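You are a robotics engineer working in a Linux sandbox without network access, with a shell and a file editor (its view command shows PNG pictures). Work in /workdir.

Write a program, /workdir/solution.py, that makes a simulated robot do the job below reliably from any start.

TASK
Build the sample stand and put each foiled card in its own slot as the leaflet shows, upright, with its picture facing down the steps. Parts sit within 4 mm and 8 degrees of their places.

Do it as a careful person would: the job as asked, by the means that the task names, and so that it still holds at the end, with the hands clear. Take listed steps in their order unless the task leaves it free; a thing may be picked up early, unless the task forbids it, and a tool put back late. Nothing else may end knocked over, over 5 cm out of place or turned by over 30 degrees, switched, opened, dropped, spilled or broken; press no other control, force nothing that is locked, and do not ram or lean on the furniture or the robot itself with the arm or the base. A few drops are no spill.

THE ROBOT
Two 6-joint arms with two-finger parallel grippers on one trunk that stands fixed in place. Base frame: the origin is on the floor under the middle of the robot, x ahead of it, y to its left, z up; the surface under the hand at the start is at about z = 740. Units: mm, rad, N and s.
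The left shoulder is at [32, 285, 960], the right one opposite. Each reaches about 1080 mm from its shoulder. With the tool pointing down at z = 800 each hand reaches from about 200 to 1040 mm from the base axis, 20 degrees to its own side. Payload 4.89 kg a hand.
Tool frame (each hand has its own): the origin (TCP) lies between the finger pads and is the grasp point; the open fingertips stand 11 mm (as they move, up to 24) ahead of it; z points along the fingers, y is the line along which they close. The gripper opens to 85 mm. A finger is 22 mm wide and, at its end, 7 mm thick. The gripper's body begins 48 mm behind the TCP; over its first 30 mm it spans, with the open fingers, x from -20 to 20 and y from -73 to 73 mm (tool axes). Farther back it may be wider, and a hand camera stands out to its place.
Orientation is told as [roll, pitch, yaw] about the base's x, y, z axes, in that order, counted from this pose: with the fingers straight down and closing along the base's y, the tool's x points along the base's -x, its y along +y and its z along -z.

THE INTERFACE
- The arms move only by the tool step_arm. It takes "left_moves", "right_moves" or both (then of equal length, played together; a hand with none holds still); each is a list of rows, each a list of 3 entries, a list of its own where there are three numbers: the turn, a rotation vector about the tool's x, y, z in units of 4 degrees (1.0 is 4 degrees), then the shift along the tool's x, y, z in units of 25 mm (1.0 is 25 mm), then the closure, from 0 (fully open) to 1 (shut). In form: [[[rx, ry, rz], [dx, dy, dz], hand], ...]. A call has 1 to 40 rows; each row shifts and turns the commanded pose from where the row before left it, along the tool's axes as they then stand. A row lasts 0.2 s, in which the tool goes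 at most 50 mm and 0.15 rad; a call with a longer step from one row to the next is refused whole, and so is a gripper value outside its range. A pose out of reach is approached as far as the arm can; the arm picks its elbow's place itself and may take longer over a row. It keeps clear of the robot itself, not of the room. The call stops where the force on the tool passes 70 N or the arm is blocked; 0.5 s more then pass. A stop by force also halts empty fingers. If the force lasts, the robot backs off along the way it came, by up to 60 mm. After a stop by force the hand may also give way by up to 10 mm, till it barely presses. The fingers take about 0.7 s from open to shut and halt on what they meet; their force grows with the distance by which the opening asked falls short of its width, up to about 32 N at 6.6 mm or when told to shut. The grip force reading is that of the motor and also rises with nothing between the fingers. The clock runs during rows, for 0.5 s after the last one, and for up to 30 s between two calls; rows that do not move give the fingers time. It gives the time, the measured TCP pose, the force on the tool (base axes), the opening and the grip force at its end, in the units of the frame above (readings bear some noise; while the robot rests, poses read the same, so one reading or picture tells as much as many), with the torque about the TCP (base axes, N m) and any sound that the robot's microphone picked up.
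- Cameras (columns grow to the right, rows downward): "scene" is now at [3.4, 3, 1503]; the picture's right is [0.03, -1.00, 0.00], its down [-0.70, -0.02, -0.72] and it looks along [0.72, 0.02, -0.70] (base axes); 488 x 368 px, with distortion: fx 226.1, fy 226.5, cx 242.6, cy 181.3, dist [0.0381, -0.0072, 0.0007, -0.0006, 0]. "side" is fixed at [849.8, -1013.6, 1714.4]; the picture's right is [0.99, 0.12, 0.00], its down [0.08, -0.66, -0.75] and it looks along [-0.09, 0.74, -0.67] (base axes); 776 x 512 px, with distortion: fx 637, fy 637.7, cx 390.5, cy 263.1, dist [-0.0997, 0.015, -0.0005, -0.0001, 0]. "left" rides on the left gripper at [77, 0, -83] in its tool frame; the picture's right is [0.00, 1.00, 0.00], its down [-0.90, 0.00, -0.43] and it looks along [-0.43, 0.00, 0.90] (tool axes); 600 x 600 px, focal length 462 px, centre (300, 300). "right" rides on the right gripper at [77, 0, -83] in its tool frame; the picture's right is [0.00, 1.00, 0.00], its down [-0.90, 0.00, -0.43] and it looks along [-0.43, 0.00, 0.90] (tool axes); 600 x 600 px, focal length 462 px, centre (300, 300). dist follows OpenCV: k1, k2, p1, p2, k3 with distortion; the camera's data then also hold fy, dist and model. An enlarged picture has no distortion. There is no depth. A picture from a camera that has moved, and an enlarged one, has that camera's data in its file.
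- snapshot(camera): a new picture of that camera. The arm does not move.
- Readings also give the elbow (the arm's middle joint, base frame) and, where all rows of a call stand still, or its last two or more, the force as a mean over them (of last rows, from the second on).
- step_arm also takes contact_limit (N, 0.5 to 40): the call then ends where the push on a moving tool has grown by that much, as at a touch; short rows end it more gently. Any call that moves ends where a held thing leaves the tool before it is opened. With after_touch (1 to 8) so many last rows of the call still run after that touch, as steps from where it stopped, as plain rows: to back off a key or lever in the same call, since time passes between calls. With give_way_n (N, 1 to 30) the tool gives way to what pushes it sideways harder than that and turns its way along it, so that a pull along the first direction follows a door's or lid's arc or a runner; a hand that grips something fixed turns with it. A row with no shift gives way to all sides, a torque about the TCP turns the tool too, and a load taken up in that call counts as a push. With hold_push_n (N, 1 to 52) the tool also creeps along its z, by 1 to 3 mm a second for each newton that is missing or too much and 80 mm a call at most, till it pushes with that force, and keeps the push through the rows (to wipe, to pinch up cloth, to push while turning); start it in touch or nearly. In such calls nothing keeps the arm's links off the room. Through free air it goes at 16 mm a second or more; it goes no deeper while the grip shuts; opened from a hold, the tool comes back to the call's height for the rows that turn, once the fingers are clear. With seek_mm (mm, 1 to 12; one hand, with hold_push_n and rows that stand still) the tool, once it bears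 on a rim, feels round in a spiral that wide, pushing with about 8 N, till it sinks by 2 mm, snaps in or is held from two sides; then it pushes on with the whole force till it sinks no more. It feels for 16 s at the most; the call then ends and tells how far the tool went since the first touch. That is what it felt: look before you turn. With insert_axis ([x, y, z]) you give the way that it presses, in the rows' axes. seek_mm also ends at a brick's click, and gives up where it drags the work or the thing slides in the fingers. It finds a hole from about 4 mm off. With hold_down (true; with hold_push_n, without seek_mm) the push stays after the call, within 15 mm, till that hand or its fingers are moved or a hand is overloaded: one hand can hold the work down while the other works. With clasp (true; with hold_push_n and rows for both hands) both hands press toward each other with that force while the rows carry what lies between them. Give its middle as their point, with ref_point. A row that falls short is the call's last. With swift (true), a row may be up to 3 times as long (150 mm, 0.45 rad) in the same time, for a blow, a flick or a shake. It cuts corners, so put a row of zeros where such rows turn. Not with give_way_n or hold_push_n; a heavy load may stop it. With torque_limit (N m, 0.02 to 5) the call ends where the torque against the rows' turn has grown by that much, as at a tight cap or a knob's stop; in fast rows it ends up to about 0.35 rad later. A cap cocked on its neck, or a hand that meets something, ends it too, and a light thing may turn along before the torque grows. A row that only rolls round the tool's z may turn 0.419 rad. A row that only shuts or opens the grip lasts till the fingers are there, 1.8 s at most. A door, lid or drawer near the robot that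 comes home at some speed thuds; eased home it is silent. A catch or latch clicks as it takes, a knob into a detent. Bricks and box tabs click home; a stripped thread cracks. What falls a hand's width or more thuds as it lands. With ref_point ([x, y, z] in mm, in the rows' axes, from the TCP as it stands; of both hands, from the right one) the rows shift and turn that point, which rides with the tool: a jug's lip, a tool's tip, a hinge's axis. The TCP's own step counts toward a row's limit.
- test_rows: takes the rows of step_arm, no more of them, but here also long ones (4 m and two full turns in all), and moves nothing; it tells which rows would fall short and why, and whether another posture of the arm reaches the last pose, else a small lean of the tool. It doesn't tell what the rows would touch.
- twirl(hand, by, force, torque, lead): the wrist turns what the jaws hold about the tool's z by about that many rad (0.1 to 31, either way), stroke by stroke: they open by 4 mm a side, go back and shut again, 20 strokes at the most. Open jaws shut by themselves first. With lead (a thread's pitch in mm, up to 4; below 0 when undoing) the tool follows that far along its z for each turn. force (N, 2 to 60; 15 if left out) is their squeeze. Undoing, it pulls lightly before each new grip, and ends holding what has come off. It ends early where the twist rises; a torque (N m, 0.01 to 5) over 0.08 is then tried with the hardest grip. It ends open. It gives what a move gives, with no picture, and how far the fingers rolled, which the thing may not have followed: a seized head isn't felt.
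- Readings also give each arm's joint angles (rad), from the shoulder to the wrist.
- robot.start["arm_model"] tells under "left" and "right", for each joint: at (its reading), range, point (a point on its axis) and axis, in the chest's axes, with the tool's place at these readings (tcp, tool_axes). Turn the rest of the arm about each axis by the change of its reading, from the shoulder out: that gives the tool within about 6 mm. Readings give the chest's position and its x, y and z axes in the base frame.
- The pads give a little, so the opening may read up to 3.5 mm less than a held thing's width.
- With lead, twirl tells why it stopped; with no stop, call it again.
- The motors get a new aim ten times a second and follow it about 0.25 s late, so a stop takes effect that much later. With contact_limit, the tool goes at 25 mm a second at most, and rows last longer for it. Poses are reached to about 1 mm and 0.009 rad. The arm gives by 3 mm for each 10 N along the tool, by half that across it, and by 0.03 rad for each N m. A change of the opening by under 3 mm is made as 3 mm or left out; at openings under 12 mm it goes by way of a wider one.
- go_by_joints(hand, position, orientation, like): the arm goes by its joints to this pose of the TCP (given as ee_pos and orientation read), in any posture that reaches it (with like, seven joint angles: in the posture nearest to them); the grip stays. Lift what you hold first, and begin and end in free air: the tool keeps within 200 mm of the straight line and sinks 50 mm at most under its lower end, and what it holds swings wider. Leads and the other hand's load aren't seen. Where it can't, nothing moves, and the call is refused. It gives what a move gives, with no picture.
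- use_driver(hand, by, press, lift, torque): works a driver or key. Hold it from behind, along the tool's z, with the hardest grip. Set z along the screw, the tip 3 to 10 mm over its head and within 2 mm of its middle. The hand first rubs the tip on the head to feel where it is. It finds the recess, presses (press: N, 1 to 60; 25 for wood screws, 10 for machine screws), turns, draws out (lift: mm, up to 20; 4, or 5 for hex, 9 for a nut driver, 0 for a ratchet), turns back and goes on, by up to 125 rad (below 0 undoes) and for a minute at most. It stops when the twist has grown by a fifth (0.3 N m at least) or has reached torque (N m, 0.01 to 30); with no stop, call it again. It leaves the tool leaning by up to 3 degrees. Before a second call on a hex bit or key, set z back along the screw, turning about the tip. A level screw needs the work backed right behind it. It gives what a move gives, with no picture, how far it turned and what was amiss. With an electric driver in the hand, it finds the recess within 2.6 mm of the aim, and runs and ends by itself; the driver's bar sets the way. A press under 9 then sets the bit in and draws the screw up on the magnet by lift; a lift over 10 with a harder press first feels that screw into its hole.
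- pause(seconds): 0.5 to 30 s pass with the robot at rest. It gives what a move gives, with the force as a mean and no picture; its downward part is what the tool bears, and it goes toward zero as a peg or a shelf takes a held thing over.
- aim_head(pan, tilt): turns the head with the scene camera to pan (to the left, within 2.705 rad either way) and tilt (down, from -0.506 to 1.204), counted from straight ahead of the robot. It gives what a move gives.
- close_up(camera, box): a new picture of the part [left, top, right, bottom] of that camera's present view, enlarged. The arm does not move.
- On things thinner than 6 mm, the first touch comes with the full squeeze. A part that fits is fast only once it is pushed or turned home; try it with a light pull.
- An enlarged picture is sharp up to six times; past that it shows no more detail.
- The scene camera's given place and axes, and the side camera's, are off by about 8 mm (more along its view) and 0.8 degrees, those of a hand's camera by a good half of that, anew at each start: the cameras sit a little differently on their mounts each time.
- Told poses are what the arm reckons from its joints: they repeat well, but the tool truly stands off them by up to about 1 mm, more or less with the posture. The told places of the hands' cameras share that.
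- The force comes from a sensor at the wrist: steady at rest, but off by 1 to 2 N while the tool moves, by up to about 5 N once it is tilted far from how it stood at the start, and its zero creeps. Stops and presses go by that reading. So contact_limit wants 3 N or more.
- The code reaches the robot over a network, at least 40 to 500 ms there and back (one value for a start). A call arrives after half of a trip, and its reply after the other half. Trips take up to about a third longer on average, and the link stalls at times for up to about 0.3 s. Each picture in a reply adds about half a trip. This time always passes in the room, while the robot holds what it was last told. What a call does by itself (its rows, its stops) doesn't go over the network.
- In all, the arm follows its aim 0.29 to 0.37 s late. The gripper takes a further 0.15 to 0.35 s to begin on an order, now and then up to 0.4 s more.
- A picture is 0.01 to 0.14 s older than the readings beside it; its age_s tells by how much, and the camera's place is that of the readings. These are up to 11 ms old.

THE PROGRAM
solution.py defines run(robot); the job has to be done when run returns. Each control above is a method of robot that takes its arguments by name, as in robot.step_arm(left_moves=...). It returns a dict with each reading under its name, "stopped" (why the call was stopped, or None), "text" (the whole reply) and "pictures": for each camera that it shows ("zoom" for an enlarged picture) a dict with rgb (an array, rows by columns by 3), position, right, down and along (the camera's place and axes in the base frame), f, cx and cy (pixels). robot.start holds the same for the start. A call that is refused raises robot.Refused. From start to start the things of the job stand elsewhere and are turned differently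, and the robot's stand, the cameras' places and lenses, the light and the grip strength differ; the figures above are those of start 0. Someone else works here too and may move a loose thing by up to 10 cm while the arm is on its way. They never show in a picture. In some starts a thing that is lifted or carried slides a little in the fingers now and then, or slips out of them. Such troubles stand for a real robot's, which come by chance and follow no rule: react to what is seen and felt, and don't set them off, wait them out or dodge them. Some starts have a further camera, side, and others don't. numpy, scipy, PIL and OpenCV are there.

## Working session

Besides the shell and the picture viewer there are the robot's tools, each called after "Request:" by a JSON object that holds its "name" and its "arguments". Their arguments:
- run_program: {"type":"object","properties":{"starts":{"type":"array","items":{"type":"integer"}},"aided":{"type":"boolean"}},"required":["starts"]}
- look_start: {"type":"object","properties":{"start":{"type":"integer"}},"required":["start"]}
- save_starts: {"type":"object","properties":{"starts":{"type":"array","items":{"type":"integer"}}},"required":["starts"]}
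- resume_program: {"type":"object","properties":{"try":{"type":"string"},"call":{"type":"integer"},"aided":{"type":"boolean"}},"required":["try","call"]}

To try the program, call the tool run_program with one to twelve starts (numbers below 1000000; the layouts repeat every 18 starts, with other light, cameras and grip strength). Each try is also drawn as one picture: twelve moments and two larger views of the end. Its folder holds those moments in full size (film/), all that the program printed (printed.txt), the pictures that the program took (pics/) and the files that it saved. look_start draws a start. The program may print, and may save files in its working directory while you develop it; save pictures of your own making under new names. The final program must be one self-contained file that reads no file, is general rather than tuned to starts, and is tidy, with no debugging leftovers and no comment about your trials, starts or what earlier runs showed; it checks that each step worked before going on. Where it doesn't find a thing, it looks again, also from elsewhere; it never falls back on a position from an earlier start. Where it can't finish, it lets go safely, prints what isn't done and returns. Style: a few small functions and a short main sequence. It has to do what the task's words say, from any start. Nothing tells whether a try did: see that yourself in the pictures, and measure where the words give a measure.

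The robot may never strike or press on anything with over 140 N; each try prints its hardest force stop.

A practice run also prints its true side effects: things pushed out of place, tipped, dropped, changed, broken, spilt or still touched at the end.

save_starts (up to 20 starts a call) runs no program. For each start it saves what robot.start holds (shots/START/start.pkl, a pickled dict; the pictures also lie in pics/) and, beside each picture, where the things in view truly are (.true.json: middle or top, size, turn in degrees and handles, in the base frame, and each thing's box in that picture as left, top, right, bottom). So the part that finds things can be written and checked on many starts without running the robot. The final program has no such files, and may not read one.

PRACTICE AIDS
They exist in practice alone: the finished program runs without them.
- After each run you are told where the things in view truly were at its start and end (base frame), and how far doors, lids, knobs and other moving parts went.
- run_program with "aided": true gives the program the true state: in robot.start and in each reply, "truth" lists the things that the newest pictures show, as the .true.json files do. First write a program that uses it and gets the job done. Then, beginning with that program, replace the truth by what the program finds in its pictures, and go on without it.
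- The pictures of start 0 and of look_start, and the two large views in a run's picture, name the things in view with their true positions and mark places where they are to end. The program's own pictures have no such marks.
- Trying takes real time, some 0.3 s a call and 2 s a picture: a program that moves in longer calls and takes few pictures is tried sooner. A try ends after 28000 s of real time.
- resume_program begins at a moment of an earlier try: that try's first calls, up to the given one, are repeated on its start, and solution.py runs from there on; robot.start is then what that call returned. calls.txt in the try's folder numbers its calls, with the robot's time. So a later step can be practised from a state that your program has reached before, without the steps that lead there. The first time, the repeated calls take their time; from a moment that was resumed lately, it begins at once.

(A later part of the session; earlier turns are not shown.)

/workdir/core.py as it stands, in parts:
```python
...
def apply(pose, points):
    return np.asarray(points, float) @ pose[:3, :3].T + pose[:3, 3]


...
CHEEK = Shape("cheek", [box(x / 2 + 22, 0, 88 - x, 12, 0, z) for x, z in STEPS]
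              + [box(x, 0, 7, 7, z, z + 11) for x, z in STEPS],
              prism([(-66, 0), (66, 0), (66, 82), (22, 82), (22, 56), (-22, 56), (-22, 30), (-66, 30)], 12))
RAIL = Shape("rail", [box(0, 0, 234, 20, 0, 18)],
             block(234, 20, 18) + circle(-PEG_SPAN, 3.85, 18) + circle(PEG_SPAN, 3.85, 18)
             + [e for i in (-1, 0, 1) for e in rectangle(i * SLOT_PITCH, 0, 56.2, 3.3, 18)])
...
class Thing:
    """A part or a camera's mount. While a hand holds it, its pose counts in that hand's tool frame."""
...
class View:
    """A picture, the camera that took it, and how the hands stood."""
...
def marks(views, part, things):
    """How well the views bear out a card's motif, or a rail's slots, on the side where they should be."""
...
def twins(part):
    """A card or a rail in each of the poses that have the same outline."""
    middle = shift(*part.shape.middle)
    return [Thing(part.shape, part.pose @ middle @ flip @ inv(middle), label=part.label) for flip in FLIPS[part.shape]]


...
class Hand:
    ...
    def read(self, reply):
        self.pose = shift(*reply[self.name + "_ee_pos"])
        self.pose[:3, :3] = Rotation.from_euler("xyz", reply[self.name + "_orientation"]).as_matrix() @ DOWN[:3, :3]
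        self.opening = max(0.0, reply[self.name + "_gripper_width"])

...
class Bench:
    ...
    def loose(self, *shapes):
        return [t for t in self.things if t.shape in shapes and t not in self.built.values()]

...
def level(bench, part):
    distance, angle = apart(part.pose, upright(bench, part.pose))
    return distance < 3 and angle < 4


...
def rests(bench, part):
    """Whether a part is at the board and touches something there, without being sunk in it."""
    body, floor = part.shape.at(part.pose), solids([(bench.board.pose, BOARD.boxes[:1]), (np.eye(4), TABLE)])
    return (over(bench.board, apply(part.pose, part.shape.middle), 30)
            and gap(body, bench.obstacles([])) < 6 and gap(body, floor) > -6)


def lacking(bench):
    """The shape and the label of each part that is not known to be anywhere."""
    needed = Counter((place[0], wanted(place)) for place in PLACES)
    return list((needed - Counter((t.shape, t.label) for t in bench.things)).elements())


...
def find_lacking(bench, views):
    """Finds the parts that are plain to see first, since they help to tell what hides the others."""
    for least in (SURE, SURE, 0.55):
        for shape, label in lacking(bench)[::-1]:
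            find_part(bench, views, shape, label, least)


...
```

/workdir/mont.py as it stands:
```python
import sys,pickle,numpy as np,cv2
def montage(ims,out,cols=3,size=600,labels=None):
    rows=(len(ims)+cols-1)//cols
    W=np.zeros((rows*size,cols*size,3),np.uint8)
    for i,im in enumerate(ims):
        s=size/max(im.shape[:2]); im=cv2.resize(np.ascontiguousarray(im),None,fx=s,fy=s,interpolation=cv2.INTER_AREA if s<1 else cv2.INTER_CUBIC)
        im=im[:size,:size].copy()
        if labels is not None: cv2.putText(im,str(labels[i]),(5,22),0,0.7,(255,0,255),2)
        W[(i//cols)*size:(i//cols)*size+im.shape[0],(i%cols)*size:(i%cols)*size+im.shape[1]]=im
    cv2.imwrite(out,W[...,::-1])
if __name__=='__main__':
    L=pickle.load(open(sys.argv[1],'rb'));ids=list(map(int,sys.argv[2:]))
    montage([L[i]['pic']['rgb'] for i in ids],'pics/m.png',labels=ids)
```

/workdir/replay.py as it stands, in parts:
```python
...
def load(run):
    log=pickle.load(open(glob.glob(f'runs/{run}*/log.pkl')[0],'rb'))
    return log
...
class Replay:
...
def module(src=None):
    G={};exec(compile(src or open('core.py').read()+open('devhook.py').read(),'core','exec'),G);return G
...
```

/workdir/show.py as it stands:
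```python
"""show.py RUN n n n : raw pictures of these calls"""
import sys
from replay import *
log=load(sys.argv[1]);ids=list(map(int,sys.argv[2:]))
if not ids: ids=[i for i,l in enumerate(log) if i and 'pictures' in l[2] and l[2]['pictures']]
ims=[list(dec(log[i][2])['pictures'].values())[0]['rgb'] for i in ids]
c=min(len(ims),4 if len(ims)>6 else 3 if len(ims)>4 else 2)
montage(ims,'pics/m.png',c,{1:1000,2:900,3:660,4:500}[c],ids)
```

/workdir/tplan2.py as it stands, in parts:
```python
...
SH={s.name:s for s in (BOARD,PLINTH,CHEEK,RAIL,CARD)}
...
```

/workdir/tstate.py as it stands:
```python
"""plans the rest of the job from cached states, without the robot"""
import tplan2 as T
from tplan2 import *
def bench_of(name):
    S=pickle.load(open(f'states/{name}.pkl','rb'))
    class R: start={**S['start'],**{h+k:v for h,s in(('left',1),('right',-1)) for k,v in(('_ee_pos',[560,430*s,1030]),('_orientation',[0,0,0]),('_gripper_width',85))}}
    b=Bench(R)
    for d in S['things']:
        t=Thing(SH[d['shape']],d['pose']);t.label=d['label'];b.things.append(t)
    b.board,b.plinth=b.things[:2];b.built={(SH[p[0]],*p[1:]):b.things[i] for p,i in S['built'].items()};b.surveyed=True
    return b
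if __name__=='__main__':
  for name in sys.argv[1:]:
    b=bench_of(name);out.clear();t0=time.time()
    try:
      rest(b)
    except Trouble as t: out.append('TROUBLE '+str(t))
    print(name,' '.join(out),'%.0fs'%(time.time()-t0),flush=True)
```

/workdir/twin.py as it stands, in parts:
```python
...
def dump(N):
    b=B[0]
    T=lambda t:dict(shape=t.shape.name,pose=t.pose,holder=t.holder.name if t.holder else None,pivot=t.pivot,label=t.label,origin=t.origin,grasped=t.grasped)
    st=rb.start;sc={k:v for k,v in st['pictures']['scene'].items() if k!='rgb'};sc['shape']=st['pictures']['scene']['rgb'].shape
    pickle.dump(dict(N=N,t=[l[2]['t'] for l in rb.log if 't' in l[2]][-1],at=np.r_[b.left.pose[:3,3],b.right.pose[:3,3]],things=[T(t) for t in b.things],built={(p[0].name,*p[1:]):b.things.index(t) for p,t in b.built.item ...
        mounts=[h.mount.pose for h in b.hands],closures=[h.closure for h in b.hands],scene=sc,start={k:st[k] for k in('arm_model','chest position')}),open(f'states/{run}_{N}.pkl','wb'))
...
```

```bash
cd /workdir && cat surv.txt | tail -2; cat > tsv.py <<'E'
"""tsv.py RUN: caches the survey's views"""
import sys,io,contextlib
from replay import *
cv2.setNumThreads(1)
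for run in sys.argv[1:]:
    G=module(open('core.py').read());rb=Replay(load(run))
    def fl(bench,views):
        T=lambda t:dict(shape=t.shape.name,pose=t.pose,label=t.label)
        V=[dict(rgb=v.rgb.astype(np.uint8),f=v.focal,c=v.centre,base=v.base,mount=v.mount.pose,grippers=v.grippers) for v in views]
        pickle.dump((V,[T(t) for t in bench.things],{}),open(f'sv/{run}.pkl','wb'));raise End
    G['find_lacking']=fl
    try:G['survey'](G['Bench'](rb))
    except End:pass
E
mkdir -p sv; time (python3 tsv.py 056_start600{0,1,2,3,4,5} 051_start500{0,1,2,3,4,5} & python3 tsv.py 056_start600{6,7,8,9} 056_start601{0,1} 051_start500{6,7,8,9} 051_start501{0,1}; wait); ls sv | wc -l
```

```text
TROUBLE the plinth was not recognised
056_start6011 4s  |  LACK
17Traceback (most recent call last):
  File "/workdir/tsv.py", line 12, in <module>
    try:G['survey'](G['Bench'](rb))
        ~~~~~~~~~~~^^^^^^^^^^^^^^^^
  File "core", line 982, in survey
  File "core", line 879, in calibrate
Trouble: the plinth was not recognised

real	1m53.399s
user	3m11.808s
sys	0m2.350s
```

```bash
cd /workdir && head -12 runs/056_start6011/printed.txt | cut -c1-170; grep -l "plinth was not" runs/0[3-5]*/printed.txt; tail -3 surv.txt; (python3 tsv.py 051_start500{6,7,8} &  python3 tsv.py 051_start5009 051_start501{0,1}; wait); python3 show.py 056_start6011 3 5 7 9
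```

```text
   #3 fit(1 views) board 0.50 d=7.84 3.15 0.00 0.00 -0.00 -0.48 | plinth 0.99 d=-8.81 0.42 0.00 -0.00 -0.00 0.45
   #9 search(3 views) plinth 0.70 d=-2.54 -2.32 0.00 0.00 0.00 -0.38
   #9 search(3 views) plinth 0.71 d=0.08 0.03 0.00 0.00 0.00 0.04
   #9 fit(3 views) plinth 0.67 d=-0.87 0.10 2.33 0.00 0.01 -0.18 | cam 0.00 d=4.24 1.56 -1.89 0.14 -0.62 0.06
Setback: the plinth was not recognised.
   #16 fit(1 views) board 0.69 d=7.32 3.54 0.00 0.00 -0.00 0.22 | plinth 1.00 d=-2.02 0.21 0.00 0.00 -0.00 0.21
   #23 search(3 views) plinth 0.94 d=-7.26 -3.61 0.00 -0.00 0.00 -0.53
   #23 search(3 views) plinth 0.94 d=-0.16 -0.12 0.00 -0.00 0.00 -0.15
   #23 fit(3 views) plinth 0.95 d=0.51 0.41 0.07 0.00 0.00 0.45 | cam 0.00 d=-1.61 0.58 -0.07 0.08 0.27 -0.39
   #34 search(3 views) plinth 0.92 d=-0.48 0.70 -0.00 0.00 0.00 0.57
   #34 search(3 views) plinth 0.92 d=-0.16 0.14 -0.00 0.00 0.00 0.15
   #34 fit(3 views) plinth 0.93 d=0.54 -0.50 -0.26 0.00 0.00 -0.55 | cam 0.00 d=0.99 -0.26 0.26 -0.03 -0.17 0.53
runs/037_start4001/printed.txt
runs/056_start6011/printed.txt
056_start6010 49s r94 r92 r98 c92 c38 c93 | ra 0.0 ra 0.0 ra 0.0 ch 0.0 ch 0.0 
TROUBLE the plinth was not recognised
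056_start6011 4s  |  LACK
```

View /workdir/pics/m.png

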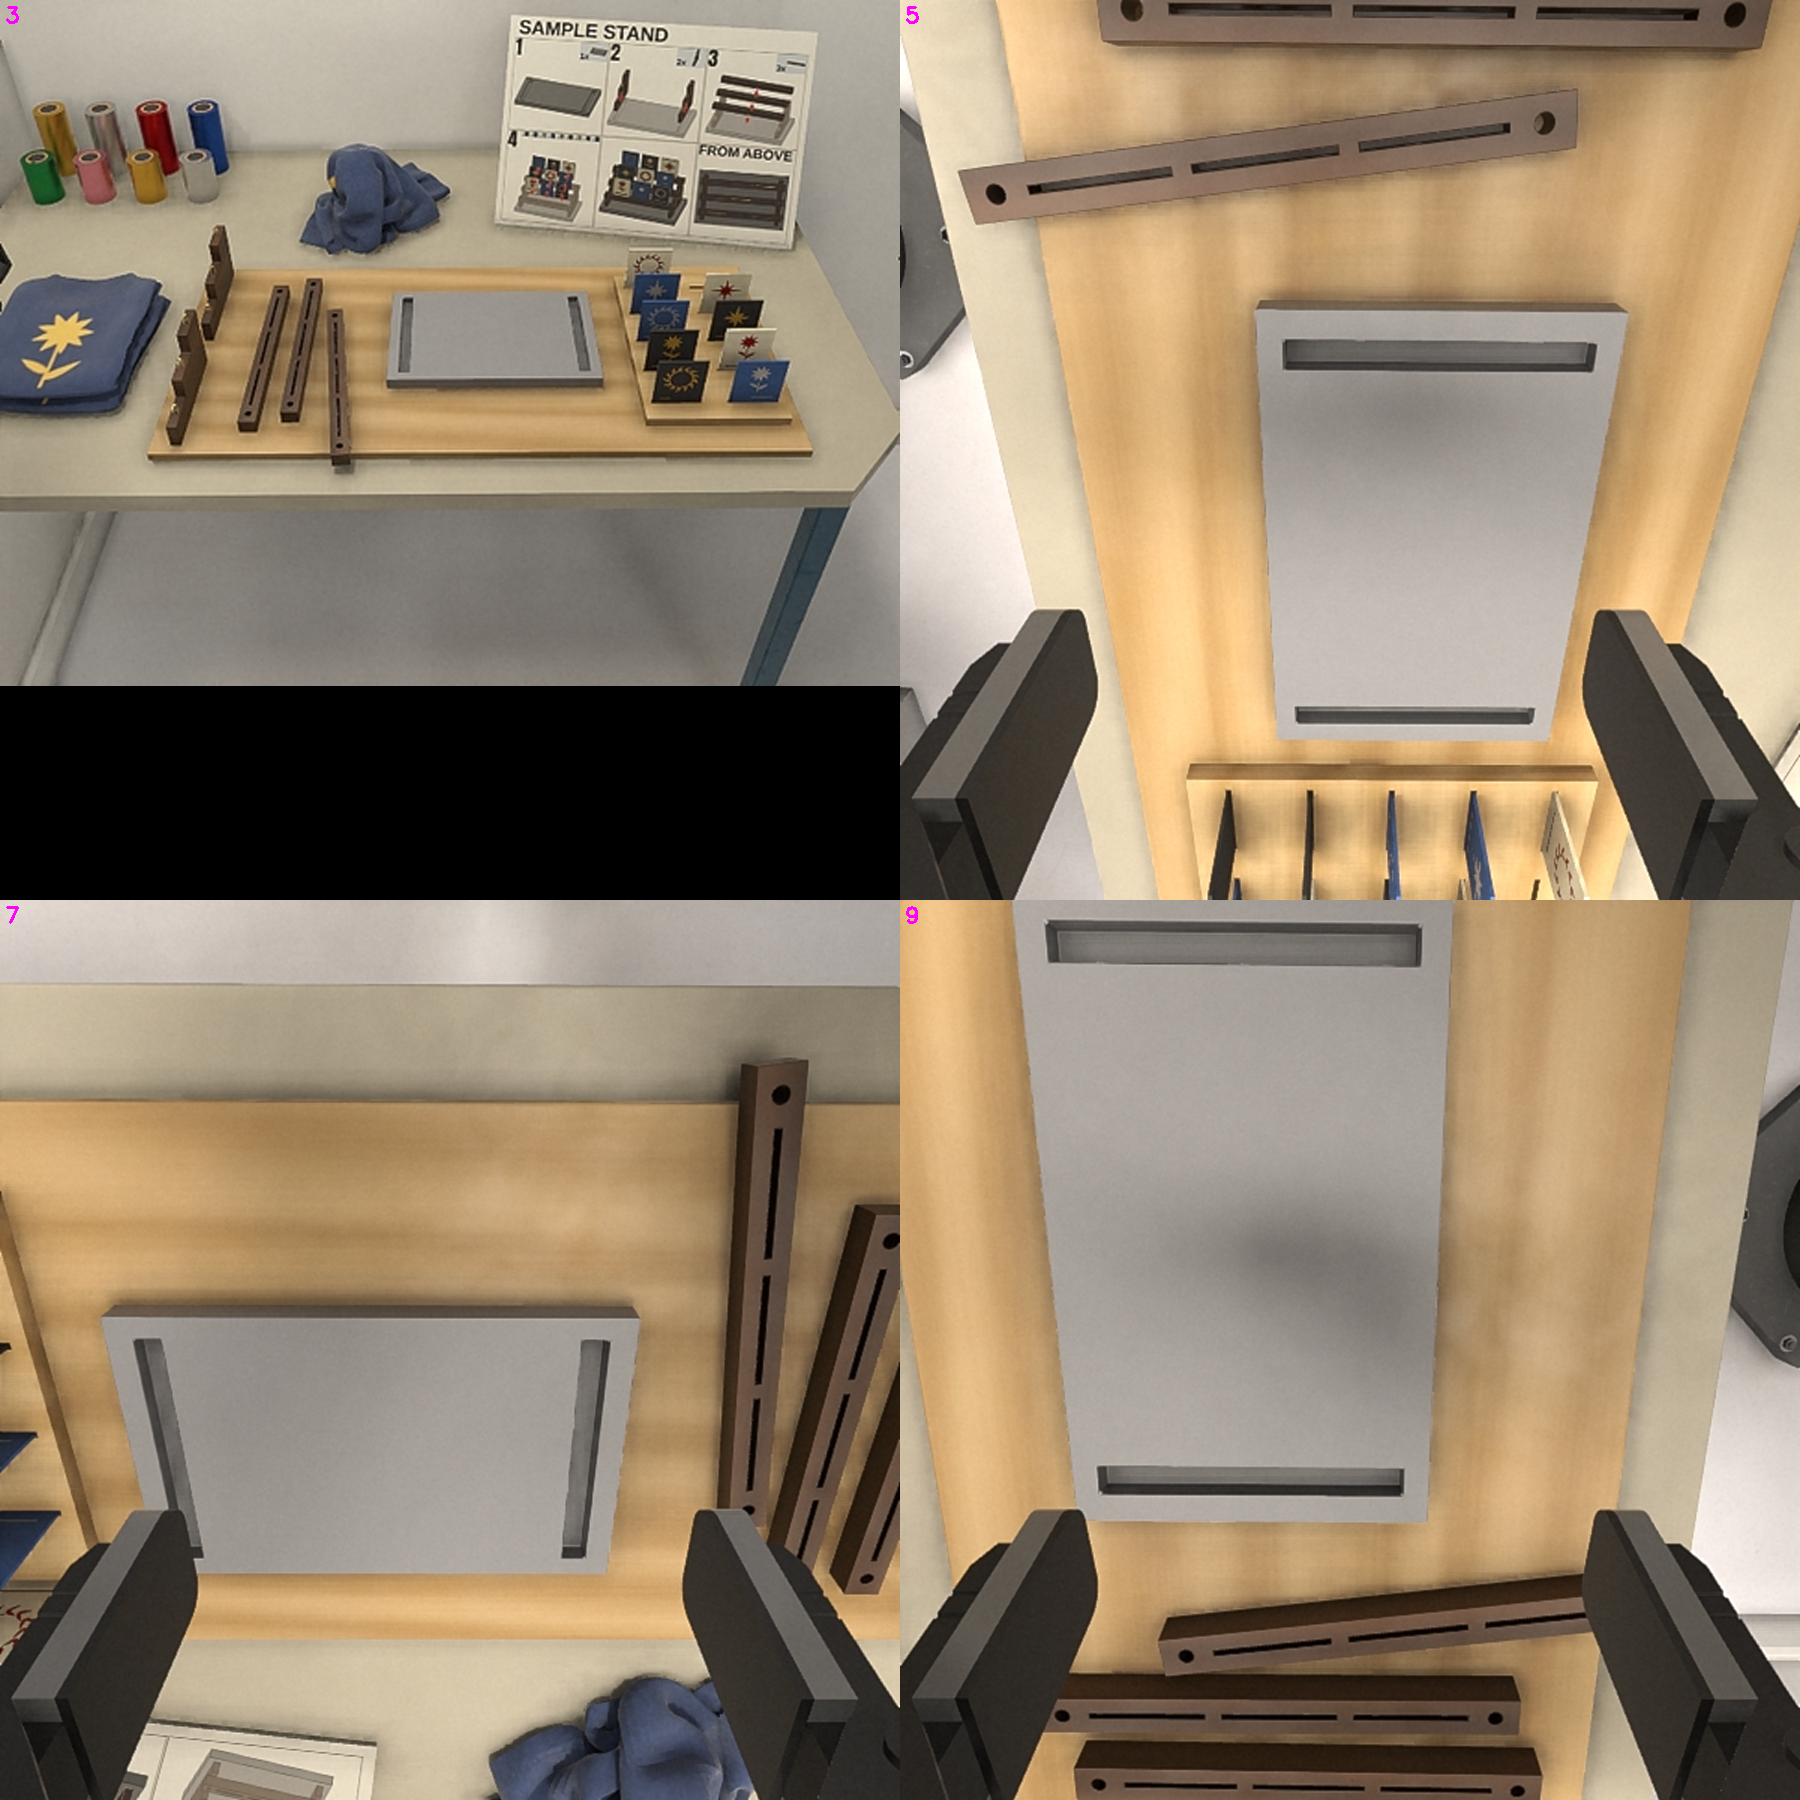

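```bash
cd /workdir && cat > tsf.py <<'E'
from tstate import *
cv2.setNumThreads(1)
verbose='-v' in sys.argv
def setup(run):
    V,Th,built=pickle.load(open(f'sv/{run}.pkl','rb'))
    b=bench_of('056_start6008_211');b.things=[Thing(SH[d['shape']],d['pose'],label=d['label']) for d in Th];b.built={}
    b.board,b.plinth=b.things[:2];views=[]
    for d in V:
        v=View(dict(rgb=d['rgb'],f=d['f'],cx=d['c'][0]+.5,cy=d['c'][1]+.5),d['base'],Thing(None,d['mount']),[]);v.grippers=d['grippers'];views.append(v)
    return b,views
i0=G['identify'];L=[]
def ident(bench,views,shape,label,pose):
    p,s=i0(bench,views,shape,label,pose);L.append('%s%02.0f'%(shape.name[0],100*s))
    if verbose: print(shape.name,apply(pose,shape.middle),'->',apply(p.pose,shape.middle),'up',p.pose[:3,2],'%.2f'%s,rests(bench,p),['%.2f'%marks(views,t,bench.things+[p]) for t in twins(p)] if shape is RAIL else '')
    return p,s
G['identify']=ident
if __name__=='__main__':
  for run in [a for a in sys.argv[1:] if a!='-v']:
    b,views=setup(run);L.clear();t0=time.time();G['CHANCE']=np.random.default_rng(0)
    find_lacking(b,views)
    print(run,'%.0fs'%(time.time()-t0),' '.join(L),'|',' '.join('%s TILT %s %s'%(t.shape.name,apply(t.pose,t.shape.middle).round(),t.pose[:3,2]) for t in b.loose(RAIL,CHEEK) if not level(b,t)),'LACK' if lacking(b) else '',flush=True)
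E
(python3 tsf.py -v 056_start6000 056_start6005 056_start6004 > a.txt & python3 tsf.py -v 056_start6002 > b.txt; wait; cat a.txt b.txt | cut -c1-170)
```

```text
rail [805.17  80.49 767.07] -> [803.08  79.8  761.57] up [ 0. -0.  1.] 0.94 True ['0.51', '0.00', '0.00', '0.00']
rail [822.13 139.4  769.23] -> [821.35 140.02 760.74] up [0.05 0.99 0.14] 0.74 True ['0.03', '0.00', '-0.41', '0.00']
rail [798.1  190.15 765.4 ] -> [802.83 190.01 761.79] up [ 0. -0.  1.] 0.97 True ['0.62', '0.00', '0.00', '0.00']
cheek [717.26 259.36 794.62] -> [719.94 255.11 799.21] up [ 0. -0.  1.] 0.95 True 
cheek [901.66 252.39 793.17] -> [889.4  255.18 790.56] up [ 0.07 -0.04  1.  ] 0.42 False 
cheek [901.16 255.34 751.8 ] -> [891.53 255.43 761.39] up [ 0.43  0.02 -0.9 ] 0.48 False 
cheek [889.46 258.7  789.8 ] -> [886.74 255.12 798.8 ] up [ 0. -0.  1.] 0.97 True 
056_start6000 47s r94 r74 r97 c95 c42 c48 c97 | rail TILT [821. 140. 761.] [0.05 0.99 0.14] 
rail [748.9  197.14 767.09] -> [748.88 196.3  761.53] up [ 0. -0.  1.] 0.79 True ['0.57', '0.00', '0.00', '0.00']
rail [805.84 290.59 759.82] -> [802.72 290.71 762.34] up [0.   0.99 0.14] 0.76 True ['0.19', '0.00', '-0.29', '0.00']
rail [954.67 -35.86 756.59] -> [953.42 -36.72 761.17] up [-0. -0.  1.] 0.75 True ['0.58', '0.00', '0.00', '0.00']
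cheek [718.14 359.77 792.68] -> [720.21 355.34 798.48] up [-0. -0.  1.] 0.90 True 
cheek [885.79 360.33 792.05] -> [886.86 355.22 798.62] up [-0. -0.  1.] 0.87 True 
056_start6005 29s r79 r76 r75 c90 c87 | rail TILT [803. 291. 762.] [0.   0.99 0.14] 
rail [701.01 -85.19 761.8 ] -> [699.32 -83.72 764.01] up [0.77 0.18 0.61] 0.30 True ['-0.47', '0.00', '0.00', '0.00']
rail [891.3  117.35 770.04] -> [894.2  117.66 762.65] up [-0. -0.  1.] 0.87 True ['0.57', '0.00', '0.00', '0.00']
rail [701.42 -85.4  763.1 ] -> [698.25 -83.99 761.64] up [ 0.   -0.01  1.  ] 0.73 True ['0.52', '0.00', '0.00', '0.00']
rail [ 712.11 -136.37  755.37] -> [ 711.67 -135.57  760.78] up [0.72 0.1  0.69] 0.21 False ['-0.55', '0.00', '0.00', '0.00']
rail [ 716.86 -153.65  755.13] -> [ 716.36 -154.61  761.26] up [ 0. -0.  1.] 0.36 True ['0.24', '0.00', '0.00', '0.00']
rail [700.68 -85.15 764.88] -> [698.25 -83.99 761.64] up [ 0.   -0.01  1.  ] 0.73 True ['0.52', '0.00', '0.00', '0.00']
rail [695.72 -64.17 762.07] -> [694.74 -68.47 763.92] up [ 0.57  0.15 -0.81] 0.24 True ['0.00', '0.00', '-0.53', '0.00']
rail [ 702.37 -101.05  764.56] -> [698.25 -83.99 761.64] up [ 0.   -0.01  1.  ] 0.73 True ['0.52', '0.00', '0.00', '0.00']
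rail [ 715.97 -153.01  754.6 ] -> [ 714.17 -146.14  761.17] up [ 0. -0.  1.] 0.36 True ['0.28', '0.00', '0.00', '0.00']
cheek [ 731.05 -105.27  738.6 ] -> [ 735.58 -103.61  749.15] up [ 0.78  0.2  -0.59] 0.22 False 
cheek [ 698.58 -133.31  786.62] -> [ 698.32 -132.22  791.15] up [-0.49  0.01  0.87] 0.17 False 
cheek [ 692.23 -124.73  787.56] -> [ 692.17 -123.15  795.13] up [-0.49 -0.05  0.87] 0.20 True 
cheek [ 701.52 -124.69  779.45] -> [ 703.7  -126.37  780.41] up [-0.43  0.22  0.87] 0.21 False 
cheek [ 683.95 -141.51  742.85] -> [ 683.31 -142.95  741.08] up [-0.84 -0.27 -0.47] 0.21 False 
cheek [ 705.21 -129.06  774.84] -> [ 708.72 -130.85  762.3 ] up [-0.41  0.31  0.86] 0.26 False 
cheek [ 734.33 -124.9   736.43] -> [ 742.34 -127.27  732.4 ] up [ 0.74  0.19 -0.64] 0.37 False 
cheek [ 695.4  -135.65  789.05] -> [ 693.77 -135.88  795.13] up [-0.51 -0.09  0.85] 0.22 True 
cheek [ 716.89 -126.09  748.8 ] -> [ 717.52 -119.4   757.21] up [ 0.23  0.56 -0.79] 0.21 False 
cheek [ 706.67 -126.06  775.19] -> [ 708.3  -130.36  761.68] up [-0.43  0.31  0.85] 0.22 False 
cheek [ 705.1  -128.25  760.74] -> [ 706.98 -128.68  757.51] up [-0.76  0.3   0.58] 0.20 False 
cheek [ 721.92 -139.99  745.48] -> [ 723.61 -140.23  747.01] up [ 0.14  0.66 -0.74] 0.20 False 
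rail [701.7  -85.15 763.42] -> [698.25 -83.99 761.64] up [ 0.   -0.01  1.  ] 0.73 True ['0.52', '0.00', '0.00', '0.00']
rail [697.24 -77.36 763.65] -> [698.25 -83.99 761.64] up [ 0.   -0.01  1.  ] 0.73 True ['0.52', '0.00', '0.00', '0.00']
rail [851.57 190.87 762.14] -> [853.01 190.37 764.47] up [ 0.   -1.    0.09] 0.82 True ['0.04', '0.00', '0.00', '0.00']
cheek [768.73 259.98 798.52] -> [771.05 255.73 799.8 ] up [ 0. -0.  1.] 0.94 True 
cheek [932.66 258.83 792.51] -> [938.19 256.17 799.38] up [-0. -0.  1.] 0.96 True 
056_start6004 76s r30 r87 r73 r21 r36 r73 r24 r73 r36 c22 c17 c20 c21 c21 c26 c37 c22 c21 c22 c20 c20 r73 r73 r82 c94 c96 | rail TILT [853. 190. 764.] [ 0.   -1.    0.09]
rail [668.15 -80.03 762.64] -> [666.95 -76.02 762.49] up [-0.  0.  1.] 0.84 True ['0.63', '0.00', '0.00', '0.00']
rail [813.83 200.1  765.87] -> [810.97 200.69 762.7 ] up [ 0. -0.  1.] 0.89 True ['0.62', '0.00', '0.00', '0.00']
rail [773.27 308.13 764.9 ] -> [770.26 310.94 748.09] up [0.   0.93 0.37] 0.50 False ['-0.26', '0.00', '0.00', '0.00']
rail [801.87 307.5  766.06] -> [827.32 310.95 751.33] up [-0.    0.88  0.47] 0.36 False ['-0.44', '0.00', '0.00', '0.00']
rail [809.2  307.84 764.22] -> [814.43 306.48 762.  ] up [-0.   -0.31  0.95] 0.33 True ['-0.26', '0.00', '0.00', '0.00']
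rail [817.64 306.81 767.01] -> [845.29 311.33 747.84] up [-0.04 -0.28  0.96] 0.38 False ['-0.25', '0.00', '0.00', '0.00']
rail [765.71 307.81 764.44] -> [773.12 304.53 777.01] up [ 0.03 -0.99  0.17] 0.24 False ['-0.31', '0.00', '0.00', '0.00']
rail [830.73 308.41 760.73] -> [828.81 304.02 764.18] up [-0.01 -0.14  0.99] 0.28 True ['-0.12', '0.00', '0.00', '0.00']
cheek [726.72 309.65 789.66] -> [720.04 304.68 799.87] up [-0. -0.  1.] 0.84 True 
cheek [882.61 308.55 794.95] -> [887.02 304.6  799.22] up [ 0. -0.  1.] 0.91 True 
rail [971.33 140.59 759.77] -> [981.07 140.13 746.2 ] up [0.81 0.06 0.58] 0.54 False ['0.00', '0.00', '-0.12', '0.00']
rail [962.38 136.72 768.4 ] -> [973.9 139.5 755.7] up [0.75 0.04 0.66] 0.58 True ['0.00', '0.00', '0.00', '0.00']
rail [886.63 176.29 754.36] -> [893.5  181.76 737.12] up [0.31 0.39 0.87] 0.34 False ['0.00', '0.00', '0.00', '0.00']
rail [979.85 159.97 752.94] -> [983.32 139.48 743.79] up [0.82 0.05 0.58] 0.53 False ['0.00', '0.00', '-0.13', '0.00']
rail [919.37 163.82 740.9 ] -> [922.4  163.82 730.1 ] up [ 0.3  -0.19  0.94] 0.30 False ['0.00', '0.00', '0.00', '0.00']
rail [978.92 115.38 760.69] -> [990.4  116.92 749.91] up [-0.85 -0.52 -0.13] 0.23 False ['-0.23', '0.00', '0.00', '0.00']
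rail [973.35 136.86 758.42] -> [965.41 138.22 764.12] up [-0.79 -0.06  0.61] 0.31 True ['-0.19', '0.00', '0.00', '0.00']
rail [965.84 136.44 765.43] -> [977.54 140.2  754.3 ] up [-0.98 -0.05 -0.18] 0.36 True ['-0.34', '0.00', '0.00', '0.00']
rail [981.86 152.09 751.44] -> [986.58 151.64 747.32] up [-0.91 -0.32  0.26] 0.23 False ['-0.14', '0.00', '0.00', '0.00']
rail [970.91 114.28 762.32] -> [984.95 111.96 743.53] up [-0.85 -0.05 -0.53] 0.32 False ['-0.15', '0.00', '0.00', '0.00']
rail [981.21 171.94 753.11] -> [981.16 172.43 750.  ] up [-0.96  0.08 -0.28] 0.32 False ['-0.34', '0.00', '0.00', '0.00']
rail [978.83 178.43 755.31] -> [972.45 182.49 756.46] up [-0.59  0.04  0.81] 0.22 True ['-0.31', '0.00', '0.00', '0.00']
056_start6002 95s r84 r89 r50 r36 r33 r38 r24 r28 c84 c91 r54 r58 r34 r53 r30 r23 r31 r36 r23 r32 r32 r22 |  LACK
```

```bash
cd /workdir && ls && wc -l core.py && cat ed.py && cat tsf.py
```

```text
a.txt
b.txt
brief.py
core.py
core_try.py
core_v1.py
core_v10.py
core_v11.py
core_v12.py
core_v13.py
core_v14.py
core_v2.py
core_v3.py
core_v4.py
core_v5.py
core_v6_mid.py
core_v7.py
core_v8.py
core_v9.py
devhook.py
dl.py
drg.py
drops
dropsum.py
e1.py
e2.py
e3.py
e4.py
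e5.py
e6.py
e7.py
e8.py
ed.py
exp_drag.py
exp_drag2.py
exp_drop.py
exp_hand.py
exp_push.py
exp_slide.py
exp_snap.py
exp_sweep.py
exp_tip.py
exp_two.py
extract.py
faces
found
geo.py
geo2.py
geo3.py
hb.py
held
held_old
kin.py
lib0.py
mkdrops.py
mkfaces.py
mkstate.py
mont.py
o1.txt
o2.txt
offline1.py
pics
replay.py
resumehook.py
rolls.py
route6000.pkl
runs
short.sh
shots
show.py
slips.py
sol_008.py
solution.py
start0
states
summ.py
surv.txt
sv
t1.py
t2.py
t3.py
t4.py
t5.py
t6.py
t6000.py
t6000b.py
t6005.py
t6005b.py
t7.py
tagain.py
tcal.py
tdbg.py
tdrop.py
tev.py
tface.py
tface2.py
th1.py
th2.py
th3.py
th4.py
th5.py
thand.py
thand2.py
tins.py
tlist.py
topts.py
tplan.py
tplan2.py
track.py
trail.py
tsf.py
tshare.py
tslide.py
tslip.py
tstate.py
tstray.py
tsurv.py
tsurv2.py
tsv.py
ttone.py
tund.py
tw6008.txt
tw_4013.txt
tw_4016.txt
tw_4018.txt
tw_4021.txt
tw_4022.txt
tw_4024.txt
twin.py
views_056_start6003.pkl
views_056_start6005.pkl
views_056_start6006.pkl
1586 core.py
class Ed:
    def __init__(s,f='core.py'): s.f=f; s.s=open(f).read()
    def rep(s,a,b,cnt=1):
        assert s.s.count(a)==cnt,(a,s.s.count(a)); s.s=s.s.replace(a,b)
    def between(s,a,b,new):
        i=s.s.index(a); j=s.s.index(b,i) if b else len(s.s); s.s=s.s[:i]+new+s.s[j:]
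    def save(s):
        open(s.f,'w').write(s.s); open('solution.py','w').write(open('core.py').read()+open('devhook.py').read())
from tstate import *
cv2.setNumThreads(1)
verbose='-v' in sys.argv
def setup(run):
    V,Th,built=pickle.load(open(f'sv/{run}.pkl','rb'))
    b=bench_of('056_start6008_211');b.things=[Thing(SH[d['shape']],d['pose'],label=d['label']) for d in Th];b.built={}
    b.board,b.plinth=b.things[:2];views=[]
    for d in V:
        v=View(dict(rgb=d['rgb'],f=d['f'],cx=d['c'][0]+.5,cy=d['c'][1]+.5),d['base'],Thing(None,d['mount']),[]);v.grippers=d['grippers'];views.append(v)
    return b,views
i0=G['identify'];L=[]
def ident(bench,views,shape,label,pose):
    p,s=i0(bench,views,shape,label,pose);L.append('%s%02.0f'%(shape.name[0],100*s))
    if verbose: print(shape.name,apply(pose,shape.middle),'->',apply(p.pose,shape.middle),'up',p.pose[:3,2],'%.2f'%s,rests(bench,p),['%.2f'%marks(views,t,bench.things+[p]) for t in twins(p)] if shape is RAIL else '')
    return p,s
G['identify']=ident
if __name__=='__main__':
  for run in [a for a in sys.argv[1:] if a!='-v']:
    b,views=setup(run);L.clear();t0=time.time();G['CHANCE']=np.random.default_rng(0)
    find_lacking(b,views)
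    print(run,'%.0fs'%(time.time()-t0),' '.join(L),'|',' '.join('%s TILT %s %s'%(t.shape.name,apply(t.pose,t.shape.middle).round(),t.pose[:3,2]) for t in b.loose(RAIL,CHEEK) if not level(b,t)),'LACK' if lacking(b) else '',flush=True)
```

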